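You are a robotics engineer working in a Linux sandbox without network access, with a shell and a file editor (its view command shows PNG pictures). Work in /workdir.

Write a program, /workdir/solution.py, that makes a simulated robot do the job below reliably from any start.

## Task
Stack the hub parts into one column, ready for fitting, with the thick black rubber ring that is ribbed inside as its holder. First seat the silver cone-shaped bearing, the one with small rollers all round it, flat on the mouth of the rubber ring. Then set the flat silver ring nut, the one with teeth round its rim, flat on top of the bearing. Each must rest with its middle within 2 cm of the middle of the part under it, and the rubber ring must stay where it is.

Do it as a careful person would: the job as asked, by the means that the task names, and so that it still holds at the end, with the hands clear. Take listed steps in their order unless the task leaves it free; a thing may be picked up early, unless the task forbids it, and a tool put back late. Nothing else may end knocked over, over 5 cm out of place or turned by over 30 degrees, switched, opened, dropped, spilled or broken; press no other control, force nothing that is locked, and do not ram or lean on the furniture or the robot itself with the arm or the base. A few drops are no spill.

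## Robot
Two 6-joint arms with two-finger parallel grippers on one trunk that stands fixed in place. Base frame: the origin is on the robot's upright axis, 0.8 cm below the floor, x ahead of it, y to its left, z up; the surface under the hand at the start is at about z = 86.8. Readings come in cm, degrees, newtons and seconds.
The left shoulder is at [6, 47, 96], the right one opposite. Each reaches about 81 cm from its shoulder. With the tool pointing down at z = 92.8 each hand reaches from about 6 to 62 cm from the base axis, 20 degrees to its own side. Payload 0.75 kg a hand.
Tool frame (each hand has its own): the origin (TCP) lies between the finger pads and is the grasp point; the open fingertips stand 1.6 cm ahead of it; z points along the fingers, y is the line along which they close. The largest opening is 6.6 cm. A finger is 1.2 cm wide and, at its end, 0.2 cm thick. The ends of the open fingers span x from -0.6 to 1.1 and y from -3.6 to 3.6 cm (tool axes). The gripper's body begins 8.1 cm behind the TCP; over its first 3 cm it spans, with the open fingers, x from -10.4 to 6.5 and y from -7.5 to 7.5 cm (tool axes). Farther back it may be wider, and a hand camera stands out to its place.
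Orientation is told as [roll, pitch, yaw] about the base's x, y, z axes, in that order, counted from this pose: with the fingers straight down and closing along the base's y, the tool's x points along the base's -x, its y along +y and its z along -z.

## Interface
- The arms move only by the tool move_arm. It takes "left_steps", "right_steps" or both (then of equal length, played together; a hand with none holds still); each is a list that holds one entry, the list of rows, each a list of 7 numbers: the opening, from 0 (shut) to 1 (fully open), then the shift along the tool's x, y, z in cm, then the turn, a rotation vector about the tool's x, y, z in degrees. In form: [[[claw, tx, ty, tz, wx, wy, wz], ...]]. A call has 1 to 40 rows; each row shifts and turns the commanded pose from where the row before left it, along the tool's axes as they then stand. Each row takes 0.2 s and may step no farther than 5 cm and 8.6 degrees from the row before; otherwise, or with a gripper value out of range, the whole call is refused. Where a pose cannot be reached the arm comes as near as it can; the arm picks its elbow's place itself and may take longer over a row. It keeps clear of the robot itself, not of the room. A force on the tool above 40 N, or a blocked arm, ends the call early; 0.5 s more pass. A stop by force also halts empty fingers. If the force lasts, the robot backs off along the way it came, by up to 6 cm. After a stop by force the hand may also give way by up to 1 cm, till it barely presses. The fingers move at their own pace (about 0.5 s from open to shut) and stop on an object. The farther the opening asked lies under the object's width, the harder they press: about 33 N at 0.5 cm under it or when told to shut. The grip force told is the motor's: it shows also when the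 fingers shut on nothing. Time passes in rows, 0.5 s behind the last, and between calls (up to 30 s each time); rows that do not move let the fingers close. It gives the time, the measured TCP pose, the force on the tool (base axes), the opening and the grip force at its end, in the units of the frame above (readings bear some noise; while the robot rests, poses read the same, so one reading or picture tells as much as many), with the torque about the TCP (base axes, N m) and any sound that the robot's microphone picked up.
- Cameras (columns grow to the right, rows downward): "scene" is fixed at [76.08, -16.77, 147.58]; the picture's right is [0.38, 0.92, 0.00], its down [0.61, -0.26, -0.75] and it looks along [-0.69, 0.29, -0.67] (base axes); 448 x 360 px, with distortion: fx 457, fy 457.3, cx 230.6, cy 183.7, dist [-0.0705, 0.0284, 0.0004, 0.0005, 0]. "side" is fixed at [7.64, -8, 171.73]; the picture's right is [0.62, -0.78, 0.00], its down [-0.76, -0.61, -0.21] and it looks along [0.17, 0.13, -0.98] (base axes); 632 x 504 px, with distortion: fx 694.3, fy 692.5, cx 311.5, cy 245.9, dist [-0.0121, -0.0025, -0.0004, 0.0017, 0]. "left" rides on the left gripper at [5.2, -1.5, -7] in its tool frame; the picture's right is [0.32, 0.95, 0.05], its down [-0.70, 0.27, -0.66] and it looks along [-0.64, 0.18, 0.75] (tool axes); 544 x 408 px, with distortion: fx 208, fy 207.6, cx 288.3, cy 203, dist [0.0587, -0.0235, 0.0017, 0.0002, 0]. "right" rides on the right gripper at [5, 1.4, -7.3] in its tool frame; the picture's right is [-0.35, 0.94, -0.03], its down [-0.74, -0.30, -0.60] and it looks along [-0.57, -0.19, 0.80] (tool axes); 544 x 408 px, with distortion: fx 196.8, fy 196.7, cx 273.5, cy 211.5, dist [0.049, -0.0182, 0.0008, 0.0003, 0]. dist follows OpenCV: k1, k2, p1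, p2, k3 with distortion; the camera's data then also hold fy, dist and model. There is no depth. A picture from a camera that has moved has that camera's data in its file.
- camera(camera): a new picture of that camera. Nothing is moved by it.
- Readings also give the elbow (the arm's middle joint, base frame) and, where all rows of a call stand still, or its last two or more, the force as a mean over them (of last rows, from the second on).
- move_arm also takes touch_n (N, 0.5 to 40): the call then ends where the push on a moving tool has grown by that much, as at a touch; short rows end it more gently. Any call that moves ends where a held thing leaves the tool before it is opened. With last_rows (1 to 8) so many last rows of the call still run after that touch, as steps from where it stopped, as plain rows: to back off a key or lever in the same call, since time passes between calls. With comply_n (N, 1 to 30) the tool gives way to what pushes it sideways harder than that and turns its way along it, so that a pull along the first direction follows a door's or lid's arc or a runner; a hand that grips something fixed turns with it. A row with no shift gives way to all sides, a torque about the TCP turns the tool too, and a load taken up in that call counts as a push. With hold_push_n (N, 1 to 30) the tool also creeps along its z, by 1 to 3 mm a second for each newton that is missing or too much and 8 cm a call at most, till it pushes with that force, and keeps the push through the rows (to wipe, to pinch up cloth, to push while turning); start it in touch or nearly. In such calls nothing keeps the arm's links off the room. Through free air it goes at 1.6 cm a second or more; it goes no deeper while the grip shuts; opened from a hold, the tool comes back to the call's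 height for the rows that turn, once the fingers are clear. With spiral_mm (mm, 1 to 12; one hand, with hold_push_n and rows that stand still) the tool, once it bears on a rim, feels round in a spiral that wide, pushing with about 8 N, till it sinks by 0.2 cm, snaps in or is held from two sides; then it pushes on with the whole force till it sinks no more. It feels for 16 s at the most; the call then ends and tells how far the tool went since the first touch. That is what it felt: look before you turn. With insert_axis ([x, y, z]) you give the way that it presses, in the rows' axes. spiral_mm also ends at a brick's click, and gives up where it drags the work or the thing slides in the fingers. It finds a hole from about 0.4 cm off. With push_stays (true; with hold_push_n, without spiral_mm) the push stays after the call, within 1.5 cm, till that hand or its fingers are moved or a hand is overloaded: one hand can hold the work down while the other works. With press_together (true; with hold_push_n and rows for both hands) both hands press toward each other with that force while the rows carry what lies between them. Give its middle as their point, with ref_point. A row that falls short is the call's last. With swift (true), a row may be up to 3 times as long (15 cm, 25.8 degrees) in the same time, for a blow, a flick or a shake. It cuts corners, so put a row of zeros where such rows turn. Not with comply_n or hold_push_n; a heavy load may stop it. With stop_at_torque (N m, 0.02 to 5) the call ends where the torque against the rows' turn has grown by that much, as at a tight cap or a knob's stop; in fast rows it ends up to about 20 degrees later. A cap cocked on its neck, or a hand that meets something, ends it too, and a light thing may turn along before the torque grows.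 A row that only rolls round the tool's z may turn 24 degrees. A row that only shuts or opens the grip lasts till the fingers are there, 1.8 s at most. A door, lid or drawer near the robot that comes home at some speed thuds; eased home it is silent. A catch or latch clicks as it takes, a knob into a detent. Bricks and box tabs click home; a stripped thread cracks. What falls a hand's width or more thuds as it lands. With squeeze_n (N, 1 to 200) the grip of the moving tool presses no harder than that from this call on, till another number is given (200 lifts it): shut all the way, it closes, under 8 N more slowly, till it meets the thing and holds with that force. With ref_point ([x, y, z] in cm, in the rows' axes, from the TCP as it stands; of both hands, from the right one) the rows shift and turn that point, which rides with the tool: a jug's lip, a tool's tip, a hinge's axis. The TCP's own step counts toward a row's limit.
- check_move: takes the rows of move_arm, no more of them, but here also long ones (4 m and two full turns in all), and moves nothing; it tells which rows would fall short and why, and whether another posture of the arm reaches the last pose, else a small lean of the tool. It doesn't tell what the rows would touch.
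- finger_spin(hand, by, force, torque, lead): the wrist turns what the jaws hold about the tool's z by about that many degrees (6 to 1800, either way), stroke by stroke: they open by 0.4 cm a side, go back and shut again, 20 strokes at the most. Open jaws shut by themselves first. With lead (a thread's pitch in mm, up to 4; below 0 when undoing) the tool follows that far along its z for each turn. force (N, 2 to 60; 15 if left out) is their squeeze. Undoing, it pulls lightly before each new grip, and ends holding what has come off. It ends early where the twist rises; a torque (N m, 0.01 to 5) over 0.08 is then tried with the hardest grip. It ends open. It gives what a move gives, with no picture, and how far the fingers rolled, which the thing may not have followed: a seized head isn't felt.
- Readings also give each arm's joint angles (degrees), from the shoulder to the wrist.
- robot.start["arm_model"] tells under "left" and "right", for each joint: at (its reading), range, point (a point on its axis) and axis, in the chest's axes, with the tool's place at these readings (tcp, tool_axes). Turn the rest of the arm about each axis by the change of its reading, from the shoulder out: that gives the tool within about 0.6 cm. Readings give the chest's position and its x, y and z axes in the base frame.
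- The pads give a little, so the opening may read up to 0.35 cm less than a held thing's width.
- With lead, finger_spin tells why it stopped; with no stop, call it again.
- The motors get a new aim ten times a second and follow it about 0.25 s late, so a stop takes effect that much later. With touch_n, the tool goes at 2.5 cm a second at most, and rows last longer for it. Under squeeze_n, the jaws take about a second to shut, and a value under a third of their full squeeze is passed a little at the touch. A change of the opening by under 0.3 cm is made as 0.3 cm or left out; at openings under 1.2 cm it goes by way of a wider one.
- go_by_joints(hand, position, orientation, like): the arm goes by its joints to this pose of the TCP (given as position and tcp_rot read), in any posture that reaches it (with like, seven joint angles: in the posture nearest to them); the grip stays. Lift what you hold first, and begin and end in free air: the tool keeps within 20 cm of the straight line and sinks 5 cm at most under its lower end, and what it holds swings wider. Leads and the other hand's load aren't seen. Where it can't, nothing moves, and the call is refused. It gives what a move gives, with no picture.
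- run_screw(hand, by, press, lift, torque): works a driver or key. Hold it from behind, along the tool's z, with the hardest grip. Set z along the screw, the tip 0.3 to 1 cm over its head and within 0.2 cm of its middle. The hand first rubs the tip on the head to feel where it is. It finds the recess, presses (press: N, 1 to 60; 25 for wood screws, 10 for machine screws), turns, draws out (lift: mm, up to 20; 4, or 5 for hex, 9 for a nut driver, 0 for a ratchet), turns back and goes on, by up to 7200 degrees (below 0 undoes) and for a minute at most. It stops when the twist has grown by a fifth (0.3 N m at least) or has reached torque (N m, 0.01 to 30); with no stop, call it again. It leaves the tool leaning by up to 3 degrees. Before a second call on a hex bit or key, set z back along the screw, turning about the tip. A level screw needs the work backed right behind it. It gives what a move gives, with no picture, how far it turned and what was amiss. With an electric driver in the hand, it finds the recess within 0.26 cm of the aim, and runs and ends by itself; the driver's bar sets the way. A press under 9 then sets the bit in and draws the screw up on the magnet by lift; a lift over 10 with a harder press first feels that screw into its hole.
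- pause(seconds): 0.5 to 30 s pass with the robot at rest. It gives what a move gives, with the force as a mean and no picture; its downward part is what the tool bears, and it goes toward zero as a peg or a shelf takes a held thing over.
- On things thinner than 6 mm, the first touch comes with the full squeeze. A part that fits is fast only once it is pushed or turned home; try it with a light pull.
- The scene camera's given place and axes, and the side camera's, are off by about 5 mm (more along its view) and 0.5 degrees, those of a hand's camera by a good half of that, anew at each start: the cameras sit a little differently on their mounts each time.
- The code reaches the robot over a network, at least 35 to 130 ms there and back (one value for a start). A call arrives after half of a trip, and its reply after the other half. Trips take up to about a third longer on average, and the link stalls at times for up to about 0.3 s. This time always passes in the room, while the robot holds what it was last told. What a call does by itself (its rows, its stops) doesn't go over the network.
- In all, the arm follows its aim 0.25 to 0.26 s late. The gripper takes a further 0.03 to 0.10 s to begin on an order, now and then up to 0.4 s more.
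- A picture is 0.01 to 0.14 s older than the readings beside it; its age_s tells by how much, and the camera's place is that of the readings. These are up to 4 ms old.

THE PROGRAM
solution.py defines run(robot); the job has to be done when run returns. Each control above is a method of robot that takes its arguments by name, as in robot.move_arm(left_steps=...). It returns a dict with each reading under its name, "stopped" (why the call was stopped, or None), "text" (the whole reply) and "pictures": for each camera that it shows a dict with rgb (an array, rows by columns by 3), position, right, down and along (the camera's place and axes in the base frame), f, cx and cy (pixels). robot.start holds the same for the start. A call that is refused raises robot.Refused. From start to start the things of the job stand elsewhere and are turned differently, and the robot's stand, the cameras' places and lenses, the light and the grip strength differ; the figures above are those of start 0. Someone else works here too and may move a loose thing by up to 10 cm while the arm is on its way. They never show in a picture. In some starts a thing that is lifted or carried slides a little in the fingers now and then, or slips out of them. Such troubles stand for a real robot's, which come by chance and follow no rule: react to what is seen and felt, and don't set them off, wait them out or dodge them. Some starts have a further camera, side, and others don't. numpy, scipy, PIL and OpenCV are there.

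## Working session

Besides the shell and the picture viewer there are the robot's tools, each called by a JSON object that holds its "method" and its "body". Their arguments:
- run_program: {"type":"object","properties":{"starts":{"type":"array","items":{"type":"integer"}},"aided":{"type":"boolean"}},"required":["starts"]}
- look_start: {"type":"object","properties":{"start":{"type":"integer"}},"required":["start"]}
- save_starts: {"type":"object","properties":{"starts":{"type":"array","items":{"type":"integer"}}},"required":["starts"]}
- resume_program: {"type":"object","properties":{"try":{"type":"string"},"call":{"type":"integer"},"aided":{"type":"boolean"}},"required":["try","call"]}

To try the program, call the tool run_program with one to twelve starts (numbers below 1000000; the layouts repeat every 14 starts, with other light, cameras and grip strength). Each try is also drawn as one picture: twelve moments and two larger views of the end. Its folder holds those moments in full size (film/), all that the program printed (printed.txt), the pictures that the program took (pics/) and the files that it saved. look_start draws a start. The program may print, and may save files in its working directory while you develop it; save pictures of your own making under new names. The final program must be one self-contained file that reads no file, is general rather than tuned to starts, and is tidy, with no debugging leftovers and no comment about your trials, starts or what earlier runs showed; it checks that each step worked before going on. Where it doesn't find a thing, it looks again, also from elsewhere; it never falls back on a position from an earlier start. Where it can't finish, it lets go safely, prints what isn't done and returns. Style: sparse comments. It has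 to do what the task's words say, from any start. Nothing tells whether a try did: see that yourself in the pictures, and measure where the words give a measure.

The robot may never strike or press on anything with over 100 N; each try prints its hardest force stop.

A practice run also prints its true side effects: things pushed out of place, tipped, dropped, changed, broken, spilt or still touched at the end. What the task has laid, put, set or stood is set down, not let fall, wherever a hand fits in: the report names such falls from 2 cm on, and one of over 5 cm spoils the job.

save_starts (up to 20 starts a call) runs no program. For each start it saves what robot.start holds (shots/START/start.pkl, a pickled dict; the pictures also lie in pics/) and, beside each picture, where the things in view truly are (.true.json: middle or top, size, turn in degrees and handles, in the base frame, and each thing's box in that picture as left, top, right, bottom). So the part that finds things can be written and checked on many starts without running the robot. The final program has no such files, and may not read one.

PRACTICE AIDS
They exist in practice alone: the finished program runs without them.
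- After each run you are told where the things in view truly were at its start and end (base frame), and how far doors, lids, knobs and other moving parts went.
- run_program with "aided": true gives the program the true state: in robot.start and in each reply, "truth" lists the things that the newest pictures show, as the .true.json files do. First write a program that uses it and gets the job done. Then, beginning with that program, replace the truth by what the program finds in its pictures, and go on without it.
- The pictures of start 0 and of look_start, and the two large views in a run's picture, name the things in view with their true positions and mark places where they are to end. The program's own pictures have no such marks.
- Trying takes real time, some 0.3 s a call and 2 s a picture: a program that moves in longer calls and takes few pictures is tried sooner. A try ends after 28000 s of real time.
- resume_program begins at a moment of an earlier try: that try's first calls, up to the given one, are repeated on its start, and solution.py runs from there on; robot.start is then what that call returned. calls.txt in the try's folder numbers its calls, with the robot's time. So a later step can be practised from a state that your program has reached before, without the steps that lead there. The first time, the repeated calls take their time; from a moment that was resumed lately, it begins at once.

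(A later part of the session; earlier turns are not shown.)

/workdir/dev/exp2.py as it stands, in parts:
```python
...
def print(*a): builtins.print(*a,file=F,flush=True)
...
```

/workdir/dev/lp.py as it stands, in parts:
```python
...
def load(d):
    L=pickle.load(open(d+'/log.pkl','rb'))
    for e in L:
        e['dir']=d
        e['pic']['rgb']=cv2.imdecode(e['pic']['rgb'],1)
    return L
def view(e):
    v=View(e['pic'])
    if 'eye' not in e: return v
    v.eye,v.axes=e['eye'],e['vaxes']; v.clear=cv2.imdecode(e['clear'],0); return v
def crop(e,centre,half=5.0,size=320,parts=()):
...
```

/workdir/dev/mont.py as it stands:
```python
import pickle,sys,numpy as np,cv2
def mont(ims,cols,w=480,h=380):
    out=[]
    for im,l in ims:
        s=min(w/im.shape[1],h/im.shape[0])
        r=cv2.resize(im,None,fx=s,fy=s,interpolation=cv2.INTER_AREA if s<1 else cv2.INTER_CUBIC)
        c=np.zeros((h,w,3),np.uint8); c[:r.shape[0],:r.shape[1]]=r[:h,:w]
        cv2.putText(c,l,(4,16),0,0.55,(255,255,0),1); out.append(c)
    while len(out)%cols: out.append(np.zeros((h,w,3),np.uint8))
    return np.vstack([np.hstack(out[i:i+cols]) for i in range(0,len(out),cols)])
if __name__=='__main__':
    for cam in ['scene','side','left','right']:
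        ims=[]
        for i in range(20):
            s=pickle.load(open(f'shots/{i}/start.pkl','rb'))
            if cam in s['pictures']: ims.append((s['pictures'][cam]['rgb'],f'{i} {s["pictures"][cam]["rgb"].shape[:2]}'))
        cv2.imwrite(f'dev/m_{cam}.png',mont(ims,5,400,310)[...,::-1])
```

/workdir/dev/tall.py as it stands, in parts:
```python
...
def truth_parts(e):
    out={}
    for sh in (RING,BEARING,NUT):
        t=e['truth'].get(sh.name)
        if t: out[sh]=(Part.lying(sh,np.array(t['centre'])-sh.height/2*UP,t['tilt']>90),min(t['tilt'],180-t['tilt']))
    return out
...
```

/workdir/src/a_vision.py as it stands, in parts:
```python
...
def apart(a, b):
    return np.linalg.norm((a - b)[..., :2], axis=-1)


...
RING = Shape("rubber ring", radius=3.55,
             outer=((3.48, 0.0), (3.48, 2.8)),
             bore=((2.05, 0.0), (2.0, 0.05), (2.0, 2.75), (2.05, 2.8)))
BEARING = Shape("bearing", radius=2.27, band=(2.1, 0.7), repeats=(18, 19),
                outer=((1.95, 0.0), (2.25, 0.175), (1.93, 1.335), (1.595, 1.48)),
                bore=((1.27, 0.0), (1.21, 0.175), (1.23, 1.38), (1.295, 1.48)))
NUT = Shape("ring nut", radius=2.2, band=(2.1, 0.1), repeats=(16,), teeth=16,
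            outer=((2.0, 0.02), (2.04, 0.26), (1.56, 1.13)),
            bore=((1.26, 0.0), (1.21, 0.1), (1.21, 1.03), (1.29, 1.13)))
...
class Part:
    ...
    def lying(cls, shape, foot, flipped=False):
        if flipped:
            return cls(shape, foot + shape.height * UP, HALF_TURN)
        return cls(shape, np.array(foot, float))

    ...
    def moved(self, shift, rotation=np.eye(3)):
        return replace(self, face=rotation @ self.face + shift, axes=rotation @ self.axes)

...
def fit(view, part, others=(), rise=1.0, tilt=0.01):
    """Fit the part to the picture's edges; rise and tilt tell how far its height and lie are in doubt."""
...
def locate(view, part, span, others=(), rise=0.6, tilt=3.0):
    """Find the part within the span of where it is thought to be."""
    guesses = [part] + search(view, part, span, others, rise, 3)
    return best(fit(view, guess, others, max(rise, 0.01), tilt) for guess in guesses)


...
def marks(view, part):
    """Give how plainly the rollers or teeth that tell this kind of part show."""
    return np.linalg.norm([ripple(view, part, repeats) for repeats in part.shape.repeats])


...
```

```bash
cd /workdir && cat src/b_arm.py && cat src/c_job.py
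```

```text
class Setback(Exception):
    """A step did not work out; the job is taken up again from what is then seen."""


class Arm:
    """One arm, driven so that the play of its joints and the true tilt of its hand are made up for."""

    # How far each joint's command leads it when it turns down and up; refined as the arm moves.
    PLAY = np.array([[-0.2, 0.2], [-1.7, 0.4], [-0.9, 0.15], [-0.2, 0.2], [-0.3, 0.3], [-0.25, 0.25]])
    LEAST_TURN = np.array([0.1, 0.3, 0.15, 0.2, 0.2, 0.3])
    WIDEST = 6.6
    SQUEEZE = 20

    def __init__(self, robot, name):
        self.robot, self.name = robot, name
        start = robot.start
        model = start["arm_model"][name]
        chest, chest_axes = np.array(start["chest position"]), np.array(start["chest axes"])
        self.moving = [i for i, (low, high) in enumerate(model["range"]) if high > low]
        self.zero, self.limits = np.array(model["at"])[self.moving], np.array(model["range"])[self.moving].T
        self.pivots = np.array(model["point"])[self.moving] @ chest_axes + chest
        self.hinges = unit(np.array(model["axis"])[self.moving] @ chest_axes)
        self.zero_tcp = np.array(model["tcp"]) @ chest_axes + chest
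        self.zero_axes = turn(turn_vector((np.array(model["tool_axes"]) @ chest_axes).T))
        self.shoulder, elbow, wrist = self.pivots[[1, 2, 4]]
        self.length = np.linalg.norm(elbow - self.shoulder) + np.linalg.norm(wrist - elbow)
        self.hand_length = np.linalg.norm(self.zero_tcp - wrist)
        self.play, self.heading = self.PLAY.copy(), np.zeros(6)
        self.skew, self.eye_error, self.eye_match = np.zeros(3), np.zeros(3), 0.6
        self.claw, self.holding, self.parked = 1.0, False, False
        self.read(start)
        self.command = self.forward(self.joints + 0.5 * self.play.mean(1))[:2]

    def read(self, reply):
        self.position = np.array(reply[self.name + "_position"], float)
        told = Rotation.from_euler("xyz", reply[self.name + "_tcp_rot"], degrees=True)
        self.told_axes = told.as_matrix() @ HALF_TURN
        self.opening = reply[self.name + "_opening"]
        self.push = reply[self.name + "_wrist_force"][2]
        self.joints = np.array(reply[self.name + "_joint angles"], float)[self.moving]
        finer = self.inverse(self.position, self.told_axes, self.joints)
        if finer is not None:
            self.joints = finer

    def forward(self, joints):
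        rotation, shift, hinges, pivots = np.eye(3), np.zeros(3), [], []
        for hinge, pivot, step in zip(self.hinges, self.pivots, turn(self.hinges * (joints - self.zero)[:, None])):
            hinges.append(rotation @ hinge)
            pivots.append(rotation @ pivot + shift)
            rotation, shift = rotation @ step, shift + rotation @ (pivot - step @ pivot)
        position = rotation @ self.zero_tcp + shift
        jacobian = np.hstack([np.radians(np.cross(hinges, position - pivots)), hinges]).T
        return position, rotation @ self.zero_axes, jacobian

    def inverse(self, position, axes, near):
        """Give the joint angles for a pose, or None if there are none close to the given ones."""
        joints = near
        for _ in range(30):
            at, at_axes, jacobian = self.forward(joints)
            miss = np.r_[position - at, turn_vector(axes @ at_axes.T)]
            if abs(miss).max() < 1e-3:
                return joints if abs(joints - near).max() < 30 else None
            step = np.linalg.solve(jacobian.T @ jacobian + 1e-5 * np.eye(6), jacobian.T @ miss)
            joints = joints + step / max(1.0, abs(step).max() / 10)
        return None

    def bearing_to(self, point):
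        way = point - self.shoulder
        return np.degrees(np.arctan2(way[1], way[0]))

    def tilt_error(self, position):
        return turn(turn(self.bearing_to(position) * UP) @ self.skew)

    @property
    def axes(self):
        return self.tilt_error(self.position) @ self.told_axes

    @property
    def tips(self):
        return self.position + self.grip_offset(self.axes)

    @staticmethod
    def grip_offset(axes):
        """Give the way from the TCP to where the middle of a part belongs, level with the fingers' lowest corner."""
        offset = axes @ [0.5 - np.clip(0.8 * axes[2, 0], -0.35, 0.35), 0, TIP_Z]
        offset[2] = (FINGER_EDGES[1] @ axes[2]).min()
        return offset

    def attitude(self, point, lean, swivel=0.0):
        return turn((self.bearing_to(point) + swivel) * UP) @ turn([0, -lean, 0]) @ HALF_TURN

    def wrist_way(self, point, axes):
        return point - self.grip_offset(axes) - self.hand_length * axes[:, 2] - self.shoulder

    def lean_for(self, point, swivel=0.0):
        """Give the least outward lean that keeps the elbow well bent; a straight arm reads friction as force."""
        for lean in range(42):
            stretch = np.linalg.norm(self.wrist_way(point + 2.5 * UP, self.attitude(point, lean, swivel)))
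            if stretch < self.length * np.interp(lean, [10, 30], [0.915, 0.945]):
                return lean
        return 90

    def within_reach(self, point, axes):
        way = self.wrist_way(point, axes)
        excess = np.linalg.norm(way[:2]) - np.sqrt(max((0.945 * self.length) ** 2 - way[2] ** 2, 0))
        return point - unit(way * FLAT) * max(excess, 0)

    def level_by(self, part, share):
        """Refine the hand's tilt from a part that lies flat; give the part as it is then seen."""
        before = self.tilt_error(self.position)
        mend = turn(share * turn_vector(turn_onto(part.upward, UP)))
        self.skew = turn(-self.bearing_to(self.position) * UP) @ turn_vector(mend @ before)
        return part.moved(self.position - mend @ self.position, mend)

    def look(self, picture=None):
        view = View(picture or self.robot.camera(camera=self.name)["pictures"][self.name])
        view.eye, view.axes = (view.eye - self.position) @ self.told_axes, self.told_axes.T @ view.axes
        if self.eye_match < 0.95 and self.opening > self.WIDEST - 0.1:
            error, match = camera_error(view, self.opening)
            note('eye', self.name, error, round(match, 2))  # DBG
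            if match > self.eye_match:
                self.eye_error, self.eye_match = error, match
        view.eye = view.eye + self.eye_error
        for edges in finger_edges(self.opening):
            corners = view.project(edges.reshape(-1, 3))
            corners[[0, -1]] += 600 * unit(corners[[0, -1]] - corners[[1, -2]])
            wedge = [np.round(corners).astype(np.int32)]
            cv2.fillPoly(view.clear, wedge, 0)
            cv2.polylines(view.clear, wedge, True, 0, 7)
        view.eye, view.axes = self.position + self.axes @ view.eye, self.axes @ view.axes
        return view

    def send(self, poses):
        rows = []
        for position, axes in poses:
            at, at_axes = self.command
            spin = turn_vector(at_axes.T @ axes)
            count = int(max(np.linalg.norm(position - at) / 4.8, np.linalg.norm(spin) / 8.3)) + 1
            for k in range(count):
                shift = (position - at) @ (at_axes @ turn(spin * k / count))
                rows.append([float(x) for x in (self.claw, *shift / count, *spin / count)])
            self.command = position, axes
        self.parked = False
        for first in range(0, len(rows), 40):
            reply = self.robot.move_arm(**{self.name + "_steps": [rows[first:first + 40]]}, squeeze_n=self.SQUEEZE)
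            self.read(reply)
            lost = self.holding and self.opening < 2.5
            self.holding &= not lost
            if reply["stopped"]:
                self.command, self.heading = (self.position, self.told_axes), np.zeros(6)
            if lost or reply["stopped"]:
                raise Setback("the part left the fingers" if lost else reply["stopped"])

    def lead(self):
        return self.play.mean(1) + self.heading * np.diff(self.play)[:, 0] / 2

    def go(self, tips, axes, pace=2.0, free=True):
        """Take the fingertips straight to a point; in free air, learn the joints' play from where they end."""
        start, spin = self.position, turn_vector(axes @ self.axes.T)
        shift = self.within_reach(tips, axes) - self.grip_offset(axes) - start
        count = int(max(np.linalg.norm(shift) / pace, np.linalg.norm(spin) / 6)) + 1
        before = goal = rest = self.joints
        poses = []
        for share in np.arange(1, count + 1) / count:
            position = start + share * shift
            goal = self.inverse(position, self.tilt_error(position).T @ turn(share * spin) @ self.axes, goal)
            if goal is None or abs(goal - np.clip(goal, *self.limits)).max() > 2:
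                raise Setback(f"the {self.name} arm cannot go there")
            if free:
                self.heading = np.where(abs(goal - rest) > self.LEAST_TURN, np.sign(goal - rest), self.heading)
            rest = np.where((goal - rest) * self.heading > 0, goal, rest)
            poses.append(self.forward(goal + self.lead())[:2])
        self.send(poses + poses[-1:])
        if np.linalg.norm(self.position - start - shift) > 3:
            raise Setback(f"the {self.name} arm fell short")
        if free:
            far = abs(goal - before) > 6
            own_side = self.heading[:, None] == [-1, 1]
            self.play += 0.7 * ((goal - self.joints) * (rest == goal))[:, None] * np.maximum(own_side, 0.7 * far[:, None])
        note(' go', self.name[0], self.tips, 'err', (self.position - start - shift) @ turn(self.bearing_to(start) * UP), 'dq', goal - self.joints, ''.join('-0+'[int(h) + 1] for h in self.heading), self.push, self.opening)  # DBG

    def grip(self, width):
        self.claw = width / self.WIDEST
        self.send([self.command] * 3)

    def touch_down(self, tips, axes, depth):
        """Sink in small steps till the hand stalls, at most the depth past the point."""
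        height, least_lag, free_push = self.tips[2], 0.0, self.push
        touched = False
        while not touched and height > tips[2] - depth:
            before, height = self.tips[2], height - 0.16
            self.go(np.r_[tips[:2], height], axes, free=False)
            lag = self.tips[2] - height
            least_lag = min(least_lag, lag)
            if before - self.tips[2] > 0.125:
                least_lag, free_push = max(least_lag, lag - 0.1), self.push
            else:
                touched = lag - least_lag > (0.2 if self.push > free_push + 2.5 else 0.42)
        return touched

    def ease(self):
        self.heading = np.zeros(6)
        self.send([self.forward(self.joints + self.lead())[:2]])

    def rise(self, height):
        if self.tips[2] < height - 0.3:
            self.go(np.r_[self.tips[:2], height], self.axes, pace=1.2)


class Job:
    FIRST_LEVEL = 86.3
    EASY_LEAN = 16
    SURE = 0.6
    PRESS = 0.3

    def __init__(self, robot):
        self.robot = robot
        self.arms = [Arm(robot, "left"), Arm(robot, "right")]
        self.fixed = [name for name in robot.start["pictures"] if name not in ("left", "right")]
        self.level = self.FIRST_LEVEL
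        self.views = []
        self.stack = []
        self.misses = 0

    def travel(self, arm, point, axes):
        for other in self.arms:
            if other is not arm:
                self.park(other)
        arm.rise(min(point[2], self.level + 9))
        arm.go(point, axes, pace=3.5)

    def park(self, arm):
        if not arm.parked:
            point = np.array([arm.shoulder[0] + 27, 0.78 * arm.shoulder[1], self.level + 19])
            arm.rise(self.level + 9)
            arm.go(point, arm.attitude(point, 0), pace=3.5)
            arm.parked = True

    def hover(self, arm, point, axes, height=8.0):
        self.travel(arm, point + height * (UP + 0.4 * axes[:, 0] * FLAT), axes)
        return arm.look()

    def nearest_arm(self, point):
        return min(self.arms, key=lambda arm: (arm.lean_for(point), arm.parked, apart(point, arm.shoulder)))

    def photograph(self):
        self.views = [View(self.robot.camera(camera=name)["pictures"][name]) for name in self.fixed]
        self.views += [arm.look() for arm in self.arms]

    def outlooks(self):
        """Renew the pictures step by step: as things stand, with the hands aside, then from over the bench."""
        yield
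        self.photograph()
        yield
        for arm in self.arms:
            self.park(arm)
        self.photograph()
        yield
        for ahead, aside in ((36, 10), (48, 22), (28, 22)):
            for arm in self.arms:
                point = np.array([ahead, aside * np.sign(arm.shoulder[1]), self.level + 17])
                self.travel(arm, point, arm.attitude(point, 20))
                self.views = [arm.look()]
                yield

    def leads(self, shape):
        """Give the places where the pictures suggest such a part, best first."""
        sightings = [part for view in self.views for flipped in {False, shape is not RING}
                     for part in scan(view, shape, self.level, flipped) if part.score > 0.42]
        support = [sum(other.score ** 4 for other in sightings if apart(part.middle, other.middle) < 3.5)
                   + part.score for part in sightings]
        note('leads', shape.name, *[(sightings[i].foot.round(1).tolist(), round(float(sightings[i].score), 2)) for i in np.argsort(support)[::-1]])  # DBG
        return [sightings[i].foot for i in np.argsort(support)[::-1]]

    def recognise(self, view, shape, spot, span=3.5, others=()):
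        """Give the part near the spot if a close picture shows that it is of this kind."""
        kinds = [(RING, False)] if shape is RING else [(s, f) for s in (BEARING, NUT) for f in (False, True)]
        rated = []
        for kind, flipped in kinds:
            part = fit(view, search(view, Part.lying(kind, spot, flipped), span, others), others, tilt=3.0)
            rated.append((part.score + min(marks(view, part), 0.15), part))
            note('  rec', kind.name, flipped, part, round(marks(view, part), 3))  # DBG
        part = max(rated, key=lambda entry: entry[0])[1]
        if shape is RING:
            plain = contrast(view, part, np.zeros((1, 3)), others)[0] > 0.45 and part.score > 0.45
        else:
            plain = marks(view, part) > 0.025 and part.score > self.SURE
        return part if plain and part.shape is shape else None

    def find(self, shape):
        """Go over the likely places till a hand's camera shows the part on the bench."""
        tried = [part.middle for part in self.stack[:1]]
        for _ in self.outlooks():
            spots = [spot for spot in self.leads(shape) if self.nearest_arm(spot).lean_for(spot) < 90]
            for _ in range(2):
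                spots = [spot for spot in spots if all(apart(spot, old) > 3 for old in tried)]
                if not spots:
                    break
                spot = np.r_[spots[0][:2], self.level]
                tried.append(spot)
                arm = self.nearest_arm(spot)
                part = self.recognise(self.hover(arm, spot, arm.attitude(spot, arm.lean_for(spot))), shape, spot)
                if part:
                    part = arm.level_by(part, 1.0) if angle_between(part.upward, UP) < 9 else part
                    self.level = part.foot[2]
                    return part
        raise Setback(f"the {shape.name} is nowhere to be seen")

    def clearance(self, point, axes):
        """Give the room between the stack and the open hand with its fingertips at the point."""
        hand = [[x, side * (3.5 + 0.42 * back), TIP_Z - back] for side in (1, -1)
                for back in np.arange(6.0) for x in (1.0 + 0.2 * back, -0.35 * back)]
        hand += [[7.0, y, -5.5] for y in (-3.0, 0.0, 3.0)]
        hand = np.array(hand) @ axes.T + point - Arm.grip_offset(axes)
        return min(np.maximum(apart(hand, part.middle) - part.shape.radius, hand[:, 2] - part.top[2]).min()
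                   for part in self.stack)

    def approach(self, arm, part, lean):
        """Choose the lean and the swivel with which the hand takes the part."""
        liked = (0, 0, 30, -30, 60, -60)[self.misses % 6]
        options = []
        for swivel in range(-90, 91, 10):
            needed = max(lean, arm.lean_for(part.foot, swivel))
            axes = arm.attitude(part.foot, needed, swivel)
            cramped = max(0.0, 1.0 - self.clearance(part.foot, axes))
            askew = max(0.0, abs(angle_between(axes[:, 1], part.upward) - 90) - 4)
            options.append((needed + 40 * cramped + 3 * askew + 0.2 * abs(swivel - liked), needed, swivel))
        return min(options)[1:]

    def follow(self, arm, part, others=(), **doubt):
        view = arm.look()
        found = max((fit(view, guess, others, **doubt) for guess in (part, search(view, part, 1.6, others))),
                    key=lambda fitted: fitted.score)
        note('follow', found)  # DBG
        if found.score < self.SURE:
            raise Setback(f"the {part.shape.name} is no longer where it was")
        return found

    def pick(self, arm, part, lean):
        """Grip the part by its rim and lift it off; give it in tool axes."""
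        lean, swivel = self.approach(arm, part, lean)
        note('PICK', arm.name, part, lean, swivel)  # DBG
        if lean == 90:
            raise Setback(f"the {part.shape.name} is out of reach")
        axes = arm.attitude(part.foot, lean, swivel)
        flat = angle_between(part.upward, UP) < 9
        if apart(arm.tips, part.foot) > 8 or angle_between(arm.axes[:, 0], axes[:, 0]) > 15:
            part = search(self.hover(arm, part.foot, axes), part, 3.0, self.stack)
        heights = (5.0, 3.0, 1.6)
        for _ in range(3):
            for height in heights:
                arm.go(part.foot + height * UP, axes)
                part = self.follow(arm, part, self.stack, tilt=3.0)
                if flat:
                    part = arm.level_by(part, 0.7)
            arm.go(part.foot + 0.7 * UP, axes)
            arm.touch_down(part.foot, axes, 0.6)
            part = self.follow(arm, part, self.stack, tilt=3.0)
            along, across, _ = abs(((part.foot - arm.tips) * FLAT) @ axes)
            note('touched', ((part.foot - arm.tips) * FLAT) @ axes, round(arm.tips[2] - part.foot[2], 2), 'skew', arm.skew)  # DBG
            if arm.tips[2] > part.foot[2] + 0.6:
                raise Setback(f"the fingers do not get down beside the {part.shape.name}")
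            if along < 0.22 and across < 0.5:
                break
            heights = (2.2, 1.4)
        arm.go(np.r_[part.foot[:2], min(arm.tips[2], part.foot[2]) - self.PRESS], axes, free=False)
        self.dbg = [arm.tips[2] - part.foot[2], arm.push]  # DBG
        arm.grip(0.0)
        self.dbg += [arm.tips[2] - part.foot[2], arm.push, arm.opening]  # DBG
        note('gripped', np.array(self.dbg))  # DBG
        arm.ease()
        if abs(arm.opening - 2 * part.shape.radius) > 0.7:
            raise Setback(f"the fingers missed the {part.shape.name}")
        arm.holding = True
        held = part.moved(-arm.axes.T @ arm.position, arm.axes.T)
        held = held.moved([0, -held.middle[1], 0])
        arm.rise(arm.tips[2] + 1.5)
        return self.in_hand(arm, arm.look(), held)

    def in_hand(self, arm, view, held):
        """See how the part now sits between the fingers; give it in tool axes."""
        part = held.moved(arm.position, arm.axes)
        guesses = (part, search(view, part, 1.0, self.stack))
        seen = max((fit(view, guess, self.stack, rise=0.1, tilt=3.0) for guess in guesses), key=lambda p: p.score)
        note('in hand', seen, 'tool', (seen.foot - arm.position) @ arm.axes, np.degrees(seen.upward @ arm.axes)[:2])  # DBG
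        return seen.moved(-arm.axes.T @ arm.position, arm.axes.T) if seen.score > 0.5 else held

    def carry(self, arm, goal, lean):
        """Carry the part low over the bench, and higher near the stack, to above the goal."""
        start, ring = arm.tips, self.stack[0].middle
        low, high = self.level + 2.8, self.stack[-1].top[2] + 1.8
        path = np.linspace(start, goal, 40)
        near = np.flatnonzero(apart(path, ring) < 8.5)
        legs = [(goal, high if len(near) else low)]
        if len(near) and apart(path[near[0]], start) > 2:
            legs.insert(0, (path[near[0] - 1], low))
        for point, height in legs:
            arm.rise(height)
            arm.go(np.r_[point[:2], height], arm.attitude(point, lean))

    def track_stack(self, view, others, span):
        """Shift the stack to where the picture shows the ring."""
        ring = self.stack[0]
        guess = search(view, ring, span, others, rise=0.8)
        seen = fit(view, guess, others + [part.moved(guess.face - ring.face) for part in self.stack[1:]])
        note('ring', seen)  # DBG
        if seen.score > 0.45:
            self.stack = [part.moved(seen.face - ring.face) for part in self.stack]
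        return seen.score > 0.45

    def set_down(self, arm, held, spot=None):
        """Set the part on the stack, or on the bench at the spot, and let go."""
        goal = self.stack[-1].top if spot is None else spot
        level_lean = np.degrees(np.arctan2(*-held.moved(0, arm.axes).upward @ arm.axes[:, [0, 2]]))
        lean = np.clip(level_lean, min(arm.lean_for(goal), 40) - 4, 42)
        note('SET', goal, lean, level_lean)  # DBG
        self.carry(arm, goal, lean)
        axes = arm.attitude(goal, lean)
        height = 1.8
        for _ in range(7):
            if spot is None:
                view = arm.look()
                held = self.in_hand(arm, view, held)
                if not self.track_stack(view, [held.moved(arm.position, arm.axes)], 2.4):
                    raise Setback("the rubber ring is no longer where it was")
                goal = self.stack[-1].top
                goal = goal + getattr(self, 'wrong', {}).get(held.shape, 0)  # DBG
            part = held.moved(-arm.grip_offset(axes), axes)
            droop = part.shape.radius * np.linalg.norm(part.upward[:2]) - part.foot[2]
            tips = goal - part.foot * FLAT + max(droop, 0) * UP
            if apart(arm.tips, tips) < 0.35:
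                if height < 1.5:
                    break
                height = 1.2
            arm.go(tips + height * UP, axes)
        arm.go(tips + 0.6 * UP, axes)
        if not arm.touch_down(tips, axes, 1.2):
            raise Setback(f"nothing bears the {held.shape.name}")
        note('set at', arm.tips - tips)  # DBG
        self.let_go(arm)

    def let_go(self, arm):
        arm.holding = False
        arm.ease()
        arm.grip(min(arm.opening + 1.6, arm.WIDEST))
        arm.rise(arm.tips[2] + 2.5)
        arm.grip(arm.WIDEST)

    def free_spot(self, arm, lean, near):
        """Choose a bare place on the bench that this arm reaches and that suits the arm for the stack."""
        spots = grid(np.arange(24, 52, 2.0), np.arange(-30, 31, 2.0), [self.level]).reshape(-1, 3)
        bare = np.max([bare_share(view, spots, [1, 2, 3, 4, 5]) for view in self.views], axis=0) > 0.99
        spots = spots[bare & (apart(spots, self.stack[0].middle) > 10.5)]
        if not len(spots):
            raise Setback("no bare place on the bench is seen")
        stacker = self.nearest_arm(self.stack[-1].top)
        return min(spots, key=lambda spot: 10 * max(arm.lean_for(spot) - lean, 0) + stacker.lean_for(spot)
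                   + 0.3 * apart(spot, near))

    def bring(self, part):
        """Take the part to the stack, or first to a better place on the bench; tell whether it went on the stack."""
        top = self.stack[-1].top
        leans = {arm: max(arm.lean_for(part.foot), arm.lean_for(top)) for arm in self.arms}
        arm = min(self.arms, key=lambda a: (leans[a], a.parked))
        direct = leans[arm] <= max(self.EASY_LEAN, self.nearest_arm(top).lean_for(top) + 3)
        if not direct:
            arm = self.nearest_arm(part.foot)
        lean = leans[arm] if direct else max(arm.lean_for(part.foot), 8)
        held = self.pick(arm, part, lean)
        direct = direct and angle_between(held.moved(0, arm.axes).upward, UP) < 10
        self.set_down(arm, held, None if direct else self.free_spot(arm, lean, part.foot))
        return direct

    def inspect_stack(self):
        """Look at the stack from above and keep the parts that sit well; give the first that does not."""
        ring = self.stack[0]
        arm = self.nearest_arm(ring.top)
        view = self.hover(arm, ring.top + UP, arm.attitude(ring.top, arm.lean_for(ring.top)), 7.0)
        if not self.track_stack(view, [], 3.0):
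            self.stack = []
            raise Setback("the rubber ring is no longer where it was")
        self.stack = self.stack[:1]
        ring = self.stack[0]
        nut = self.recognise(view, NUT, ring.top + BEARING.height * UP, 2.0, [ring, Part.lying(BEARING, ring.top)])
        if nut:
            others = [ring, nut]
            bearing = fit(view, search(view, Part.lying(BEARING, ring.top), 1.0, others), others, rise=0.1, tilt=1.0)
        else:
            bearing = self.recognise(view, BEARING, ring.top, 2.0, [ring])
        for part in (bearing, nut):
            note('INSPECT', part, part and part.foot - self.stack[-1].top)  # DBG
            if not part or apart(part.foot, self.stack[-1].top) > 1.0 or angle_between(part.upward, UP) > 7:
                return part
            self.stack.append(part)

    def step(self):
        if not self.stack:
            self.stack = [Part.lying(RING, self.find(RING).foot)]
        shape = (BEARING, NUT)[len(self.stack) - 1]
        if self.bring(self.find(shape)):
            self.inspect_stack()
        self.photograph()

    def recover(self):
        for arm in self.arms:
            if arm.holding:
                arm.touch_down(np.r_[arm.tips[:2], self.level], arm.axes, 1.0)
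            if arm.opening < 0.4:
                arm.rise(arm.tips[2] + 3)
            if arm.claw < 1:
                self.let_go(arm)
            self.park(arm)
        self.photograph()

    def work(self):
        pictures = self.robot.start["pictures"]
        self.views = [View(pictures[name]) for name in self.fixed] + [arm.look(pictures[arm.name]) for arm in self.arms]
        for _ in range(8):
            try:
                self.step()
            except Setback as setback:
                print("Setback:", setback)
                note('SETBACK', setback)  # DBG
                self.misses += 1
                self.recover()
                if self.stack:
                    self.inspect_stack()
            if len(self.stack) == 3:
                break
        for arm in self.arms:
            self.park(arm)


def run(robot):
    Job(robot).work()
```

```bash
cd /workdir && cat src/z_debug.py && cat dev/s.sh && cat dev/lp.py && ls dev runs
```

```text
import pickle as _pickle, traceback as _tb
np.set_printoptions(precision=2, suppress=True, linewidth=200)
_F = open('out.txt', 'w')
_NAMES = {'ribbed rubber ring': RING, 'taper roller bearing': BEARING, 'toothed ring nut': NUT}
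_T, _N = {}, [0]


def _fmt(x):
    if isinstance(x, Part):
        s = f'<{x.shape.name} {x.foot} tilt {np.degrees(x.upward[:2]).round(1)} sc {x.score:.2f}'
        if x.shape in _T:
            s += f' d {(x.middle - _T[x.shape]["centre"]).round(2)} t{_T[x.shape]["tilt"]}'
        return s + '>'
    return str(x)


def note(*a):
    print(_N[0], ' '.join(' '.join(map(_fmt, a)).split()).replace('[ ', '['), file=_F, flush=True)


class _Spy:
    def __init__(s, r):
        s.r, s.start, s.Refused = r, r.start, r.Refused

    def __getattr__(s, n):
        def call(**k):
            q = getattr(s.r, n)(**k)
            _N[0] += 1
            if n == 'camera':
                _T.update({_NAMES[t['name']]: t for t in q.get('truth', []) if t['name'] in _NAMES})
                if k['camera'] in ('scene', 'side'):
                    pic = dict(q['pictures'][k['camera']]); pic['rgb'] = cv2.imencode('.png', np.asarray(pic['rgb'], np.uint8))[1]
                    _LOG.append(dict(n=_N[0], tags=[k['camera']], arm=k['camera'], pic=pic, truth={k.name: v for k, v in _T.items()}))
            else:
                f = max(np.linalg.norm(q[h + '_wrist_force']) for h in ('left', 'right'))
                extra = [l for l in q['text'].split('\n') if 'sound' in l or 'heard' in l]
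                if f > 30 or q['stopped'] or extra:
                    note('!!', round(f, 1), q['stopped'], extra)
            return q
        return call


_run = run
_LOG = []
_look = Arm.look


def _logged_look(arm, picture=None):
    import sys
    picture = picture or arm.robot.camera(camera=arm.name)["pictures"][arm.name]
    view = _look(arm, picture)
    f, tags = sys._getframe(1), []
    while f and len(tags) < 3:
        tags.append(f.f_code.co_name); f = f.f_back
    pic = dict(picture); pic['rgb'] = cv2.imencode('.png', np.asarray(picture['rgb'], np.uint8))[1]
    job = _JOB[0]
    _LOG.append(dict(n=_N[0], tags=tags, arm=arm.name, pic=pic, eye=view.eye, vaxes=view.axes, clear=cv2.imencode('.png', view.clear)[1],
                     p=arm.position, R=arm.axes, opening=arm.opening, holding=arm.holding,
                     truth={k.name: v for k, v in _T.items()}, stack=[(q.shape.name, q.face, q.axes) for q in job.stack]))
    return view


Arm.look = _logged_look
_JOB = []
_init = Job.__init__


def _logged_init(job, robot):
    _JOB.append(job)
    _init(job, robot)


Job.__init__ = _logged_init


def run(robot):
    try:
        _run(_Spy(robot))
    except Exception:
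        note(_tb.format_exc())
        raise
    finally:
        _pickle.dump(_LOG[:160], open('log.pkl', 'wb'))
#!/bin/bash
# short log
for d in "$@"; do echo "== $d"; grep -E 'PICK|touched|gripped|in hand| ring <|SET|set at|!!|INSPECT|Error' $d/out.txt | sed -E 's/<(rubber ring|ring nut|bearing) \[[^]]*\]/</; s/ skew.*//' | cut -c1-130 | head -${N:-60}; done
import sys,pickle,cv2,numpy as np
sys.path.insert(0,'/workdir/dev')
from mont import mont
import sol
from sol import *
def load(d):
    L=pickle.load(open(d+'/log.pkl','rb'))
    for e in L:
        e['dir']=d
        e['pic']['rgb']=cv2.imdecode(e['pic']['rgb'],1)
    return L
def view(e):
    v=View(e['pic'])
    if 'eye' not in e: return v
    v.eye,v.axes=e['eye'],e['vaxes']; v.clear=cv2.imdecode(e['clear'],0); return v
def crop(e,centre,half=5.0,size=320,parts=()):
    v=view(e); c=v.project(centre); s=v.scale(centre)*half
    k=size/(2*s)
    M=np.array([[k,0,size/2-k*c[0]],[0,k,size/2-k*c[1]]])
    g=cv2.warpAffine(v.grey,M,(size,size),flags=cv2.INTER_CUBIC)
    im=np.dstack([np.clip(255*(np.maximum(g,0)/260)**0.7,0,255).astype(np.uint8)]*3)
    for i,p in enumerate(parts):
        pts=visible_outline(v,p,[q for q in parts if q is not p],48)[0]
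        for q in v.project(pts)@M[:,:2].T+M[:,2]:
            cv2.circle(im,(int(q[0]*8),int(q[1]*8)),8,[(0,255,0),(0,0,255),(255,128,0)][i%3],-1,shift=3)
    return im
if __name__=='__main__':
    ims=[]
    for a in sys.argv[1:]:
        d,ns=a.split(':'); L=load(d)
        for e in L:
            if str(e['n']) in ns.split(',') or e['tags'][0] in ns.split(','):
                c=e['stack'][0][1]+3.5*UP if e['stack'] else e['p']
                if e['tags'][0] in('pick','follow'): c=e['p']-1.5*UP
                ims.append((crop(e,c),f"{d[-7:]} {e['n']} {e['tags'][0]}"))
    cv2.imwrite('/workdir/dev/p.png',mont(ims,min(len(ims),5),320,320))
dev:
collect.py
crops.png
crops.py
e3.py
exp2.py
fing.py
griptest.py
lag.py
lp.py
m_left.png
m_right.png
m_scene.png
m_side.png
mont.py
odd.py
p.png
pics.py
resume_model.py
s.sh
scan.pkl
shape.py
sol.py
t1.py
tall.py
teye.py
tflip.py
tring.py
tring2.py
tscan.py
tstack.py
v0.py
wrong.py
x.py

runs:
002_start0
004_start0
005_start12
005_start3
005_start8
005_start9
006_start2
006_start9
007_start0
007_start2
008_start1
008_start2
008_start3
008_start4
008_start5
008_start6
009_start10
009_start11
009_start12
009_start13
009_start15
009_start7
009_start8
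009_start9
010_start8
011_start13
011_start2
011_start8
011_start9
012_start0
012_start12
012_start20
012_start3
012_start4
013_start13
```

```bash
cd /workdir && cat dev/tstack.py && cat dev/collect.py && cat dev/odd.py && cat dev/tscan.py && cat dev/tall.py
```

```text
import sys; sys.path.insert(0,'dev')
from tall import *
rows=collections.defaultdict(list)
for d in sorted(glob.glob('runs/00[89]_*')):
    k=0
    for e in load(d):
        if '_inspect' not in e['tags'][:2]: continue
        k+=1
        T=truth_parts(e); v=view(e)
        ring=locate(v,T[RING][0],2.4,tilt=0.01); dd=ring.face-T[RING][0].face
        on=[sh for sh in (BEARING,NUT) if sh in T and apart(T[sh][0].middle,T[RING][0].middle)<3]
        b0=Part.lying(BEARING,ring.top)
        res=[]
        for sh,fl,base in ((BEARING,0,[ring]),(NUT,0,[ring,b0]),(NUT,0,[ring]),(BEARING,1,[ring]),(NUT,1,[ring,b0])):
            f=locate(v,Part.lying(sh,base[-1].top,fl),1.8,base,rise=0.0,tilt=2.)
            res+=[f.score]
            if len(res)<3: 
                if sh is BEARING: m=marks(v,f); fb=f
                else: fn=f
        f=fb if len(on)==1 else fn
        rows[len(on)].append(res+[m,apart(f.middle-dd,T[on[-1]][0].middle),angle_between(f.upward,UP),(k-1)%4,ring.score])
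for k,r in rows.items():
    r=np.array(r); print('on',k,len(r))
    for j in range(4):
        q=r[r[:,8]==j]; print(' view',j,'min',q.min(0),'\n        max',q.max(0),'margin',np.sort(q[:,k-1]-np.delete(q[:,:5],k-1,1).max(1))[:3])


def _inspect(self):
    arm = self.last_arm
    top = self.stack[-1].top
    shape = (BEARING, NUT)[len(self.stack) - 1]
    self.stack.append(Part.lying(shape, top))
    axes = arm.axes
    arm.look()
    arm.go(top + 5 * UP, axes); arm.look()
    self.hover(arm, top, axes, 7.0)
    arm.go(top + 4 * UP + 5 * unit(axes[:, 0] * FLAT), axes); arm.look()


_sd = Job.set_down
def _set_down(self, arm, held, spot=None):
    self.last_arm = arm
    _sd(self, arm, held, spot)
Job.set_down = _set_down
Job.inspect_stack = _inspect
Job.EASY_LEAN = 26

def _work(self):
    pictures = self.robot.start["pictures"]
    self.views = [View(pictures[name]) for name in self.fixed] + [arm.look(pictures[arm.name]) for arm in self.arms]
    for _ in range(4):
        try:
            self.step()
        except Setback as setback:
            print("Setback:", setback)
            note('SETBACK', setback)
            self.misses += 1
            self.recover()
        if len(self.stack) == 3:
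            break
    for arm in self.arms:
        self.park(arm)
Job.work = _work


def _work(self):
    pictures = self.robot.start["pictures"]
    self.views = [View(pictures[name]) for name in self.fixed] + [arm.look(pictures[arm.name]) for arm in self.arms]
    self.stack = [Part.lying(RING, self.find(RING).foot)]
    rng = np.random.default_rng(int(pictures['left']['f'] * 10))
    shape = BEARING if rng.random() < 2 else NUT
    for shape in (BEARING, NUT):
      part = self.find(shape)
      for k in range(4):
        try:
            ring = self.stack[0]
            arm = self.nearest_arm(part.foot)
            lean = max(arm.lean_for(part.foot), min(arm.lean_for(ring.top), 22))
            self.pick(arm, part, lean)
            way = turn(rng.uniform(-50, 50) * UP) @ unit((part.foot - ring.foot) * FLAT)
            goal = ring.foot + way * rng.uniform(3.9, 5.0) + UP * rng.uniform(4.5, 6.5)
            arm.rise(goal[2]); axes = arm.attitude(goal, lean)
            arm.go(goal, axes); arm.holding = False; arm.grip(6.6)
            self.hover(arm, ring.top, axes); self.park(arm); self.photograph()
            t = _T[shape]; c = np.array(t['centre'])
            note('DROP', shape.name, c - ring.foot, t['tilt'])
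            arm = self.nearest_arm(c); foot = np.r_[c[:2], self.level]
            axes = arm.attitude(c, min(arm.lean_for(c), 35))
            if 20 < t['tilt'] < 160:
                for sw in (-60, 0, 60):
                    self.hover(arm, ring.top, axes @ turn(sw * UP))
                r = unit((c - ring.foot) * FLAT); tg = np.cross(UP, r); tg *= np.sign(tg @ (arm.shoulder - c))
                a = ring.foot + 5.1 * r + 1.5 * UP
                arm.grip(0); arm.go(a - 3.8 * tg + 5 * UP, axes); arm.go(a - 3.8 * tg, axes); arm.go(a + 3 * tg, axes, pace=0.8)
                arm.rise(self.level + 8); arm.grip(6.6)
                self.park(arm); self.photograph()
                t = _T[shape]; c = np.array(t['centre']); foot = np.r_[c[:2], self.level]
                note('SHOVED', shape.name, c - ring.foot, t['tilt'], _T[RING]['centre'])
            if t['tilt'] > 160:
                self.hover(arm, foot, axes)
                for h in (5, 3.2, 1.6)[:3 if apart(c, ring.foot) > 8.5 else 2]:
                    arm.go(foot + h * UP, axes); arm.look()
                self.hover(arm, foot, axes @ turn(70 * UP))
                break
            if t['tilt'] > 20: break
            part = self.recognise(self.hover(arm, foot, axes), shape, foot, others=self.stack)
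            if not part: note('NOT RECOGNISED'); break
        except Setback as s:
            note('SETBACK', s); self.recover(); break
Job.work = _work
import sys,pickle,json,time,os; os.environ['OMP_NUM_THREADS']='1'; os.environ['OPENBLAS_NUM_THREADS']='1'; sys.path.insert(0,'src')
from a_vision import *
from multiprocessing import Pool
N={'ribbed rubber ring':RING,'taper roller bearing':BEARING,'toothed ring nut':NUT}
def one(i):
    s=pickle.load(open(f'shots/{i}/start.pkl','rb')); out=[]
    T={N[t['name']]:np.array(t['centre']) for t in json.load(open(f'shots/{i}/pics/000_scene.true.json'))['things'] if t['name'] in N}
    for cam in ('scene','side'):
        if cam not in s['pictures']: continue
        v=View(s['pictures'][cam])
        for sh in T:
            for rank,p in enumerate(scan(v,sh,86.3)):
                q=fit(v,search(v,p,.4),rise=.05)
                c=contrast(v,q,np.zeros((1,3)))[0]
                lab=[k.name for k in T if apart(T[k],q.middle)<3.5]
                out.append((i,cam,sh.name,rank,lab[0] if lab else '-',p.score,c,q.score,v.scale(q.middle),q.middle,apart(T[sh],q.middle)))
    return out
if __name__=='__main__':
    t=time.time(); R=sum(Pool(2).map(one,range(40)),[]); print(time.time()-t); pickle.dump(R,open('dev/scan.pkl','wb'))
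    np.set_printoptions(precision=2,suppress=True,linewidth=170)
    for cam in ('scene','side'):
      for sh in N.values():
        for lab in [k.name for k in N.values()]+['-']:
            X=[r for r in R if r[1]==cam and r[2]==sh.name and r[4]==lab]
            if lab!='-': X=[max((r for r in X if r[0]==i),key=lambda r:r[5]) for i in {r[0] for r in X}]
            if X: print(cam,sh.name,'on',lab,len(X),*[np.percentile([r[k] for r in X],[0,10,50,90,100]) for k in (5,7)], np.percentile([r[10] for r in X],[50,100]) if lab==sh.name else '')
import sys; sys.path.insert(0,'dev')
from lp import *
import glob,collections
np.set_printoptions(precision=2,suppress=True,linewidth=200)
def truth_parts(e):
    out={}
    for sh in (RING,BEARING,NUT):
        t=e['truth'].get(sh.name)
        if t: out[sh]=(Part.lying(sh,np.array(t['centre'])-sh.height/2*UP,t['tilt']>90),min(t['tilt'],180-t['tilt']))
    return out
if __name__=='__main__':
  R=collections.defaultdict(list)
  for d in sorted(glob.glob('runs/00[89]_*')+glob.glob('runs/01[23]_*')):
    for e in load(d)[:45]:
        if 'p' not in e or e['holding']: continue
        T=truth_parts(e)
        if RING not in T: continue
        for sh in (BEARING,NUT):
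            if sh not in T: continue
            p,tilt=T[sh]
            if tilt>5 or apart(p.middle,e['p'])>5 or e['p'][2]-p.middle[2]>11 or p.foot[2]>T[RING][0].foot[2]+0.3: continue
            v=view(e); oth=[T[RING][0]]
            f=locate(v,p,2.,oth)
            R[sh.name,bool(p.flipped),bool(apart(p.middle,oth[0].middle)<8)].append([f.score,marks(v,f),f.middle[2]-p.middle[2],angle_between(f.upward,UP)])
  for k,r in R.items(): print(k,len(r),np.percentile(r,[0,10,50,100],axis=0).T.round(2).tolist())
```

View /workdir/start0/pics/000_scene.png

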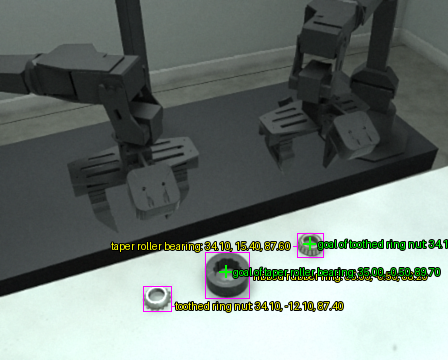

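```bash
cd /workdir && cat > dev/tstack2.py <<'EOF'
import sys; sys.path.insert(0,'dev')
from tall import *
ims=[]
for d in sorted(glob.glob('runs/00[89]_*')):
    k=0
    for e in load(d):
        if '_inspect' not in e['tags'][:2]: continue
        k+=1
        T=truth_parts(e); v=view(e)
        on=[sh for sh in (BEARING,NUT) if sh in T and apart(T[sh][0].middle,T[RING][0].middle)<3]
        if len(on)<2 or (k-1)%4>1: continue
        ring=locate(v,T[RING][0],2.4,tilt=0.01); dd=ring.face-T[RING][0].face
        b0=T[BEARING][0].moved(dd)
        n0=T[NUT][0].moved(dd)
        f=locate(v,Part.lying(NUT,b0.top),1.8,[ring,b0],rise=0.3,tilt=2.)
        g=fit(v,n0,[ring,b0],0.3,2.)
        print(d[5:],(k-1)%4,'ring %.2f'%ring.score,'true off',(n0.middle-b0.middle),T[NUT][1],'loc %.2f'%f.score,f.middle-n0.middle,'marks %.2f'%marks(v,f),'truefit %.2f'%g.score,g.middle-n0.middle,'%.2f'%marks(v,g))
        ims.append((crop(e,n0.middle,4.5,parts=[f]),d[-7:]+' %d'%((k-1)%4)))
cv2.imwrite('dev/p.png',mont(ims[:20],5,320,320))
EOF
python3 dev/tstack2.py
```

```text
008_start2 0 ring 0.72 true off [0.2 0.4 1.3] 1 loc 0.69 [-0.11 -0.18  0.26] marks 0.07 truefit 0.68 [-0.11 -0.17  0.27] 0.07
008_start2 1 ring 0.70 true off [0.2 0.4 1.3] 1 loc 0.73 [-0.05 -0.2   0.27] marks 0.07 truefit 0.72 [-0.04 -0.19  0.25] 0.07
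008_start3 0 ring 0.91 true off [-0.1  0.7  1.3] 1 loc 0.87 [-0.06 -0.1   0.06] marks 0.08 truefit 0.87 [-0.06 -0.1   0.06] 0.08
008_start3 1 ring 0.79 true off [-0.1  0.7  1.3] 1 loc 0.83 [-0.06 -0.11  0.05] marks 0.06 truefit 0.83 [-0.06 -0.1   0.05] 0.06
008_start5 0 ring 0.85 true off [-0.1  0.3  1.3] 2 loc 0.75 [0.   0.01 0.06] marks 0.07 truefit 0.75 [0.   0.01 0.06] 0.07
008_start5 1 ring 0.85 true off [-0.1  0.3  1.3] 2 loc 0.76 [-0.01  0.    0.05] marks 0.06 truefit 0.75 [-0.01  0.01  0.04] 0.07
008_start6 0 ring 0.85 true off [ 0.3 -0.2  1.3] 0 loc 0.72 [-0.01  0.03  0.01] marks 0.11 truefit 0.74 [-0.01  0.03  0.02] 0.11
008_start6 1 ring 0.92 true off [ 0.3 -0.2  1.3] 0 loc 0.73 [-0.11  0.07  0.21] marks 0.01 truefit 0.73 [-0.01  0.04  0.06] 0.07
009_start12 0 ring 0.74 true off [-0.9  0.3  1.3] 0 loc 0.82 [-0.01 -0.16 -0.  ] marks 0.18 truefit 0.81 [-0.01 -0.16 -0.  ] 0.18
009_start12 1 ring 0.78 true off [-0.9  0.3  1.3] 0 loc 0.79 [-0.01 -0.13 -0.01] marks 0.20 truefit 0.79 [-0.01 -0.14  0.  ] 0.20
009_start15 0 ring 1.00 true off [-0.2  1.7  2.8] 0 loc 0.97 [ 0.07 -1.83 -2.57] marks 0.07 truefit 0.09 [-0.23  0.16 -0.31] 0.04
009_start15 1 ring 1.00 true off [-0.2  1.7  2.8] 0 loc 0.98 [ 0.04 -1.91 -2.34] marks 0.08 truefit 0.10 [-0.37 -0.4   0.63] 0.12
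009_start7 0 ring 0.88 true off [-0.2 -0.3  1.3] 0 loc 0.68 [-0.12  0.25  0.33] marks 0.12 truefit 0.64 [-0.06  0.08  0.23] 0.13
009_start7 1 ring 0.92 true off [-0.2 -0.3  1.3] 0 loc 0.66 [-0.04  0.06  0.18] marks 0.10 truefit 0.64 [-0.02  0.04  0.13] 0.09
```

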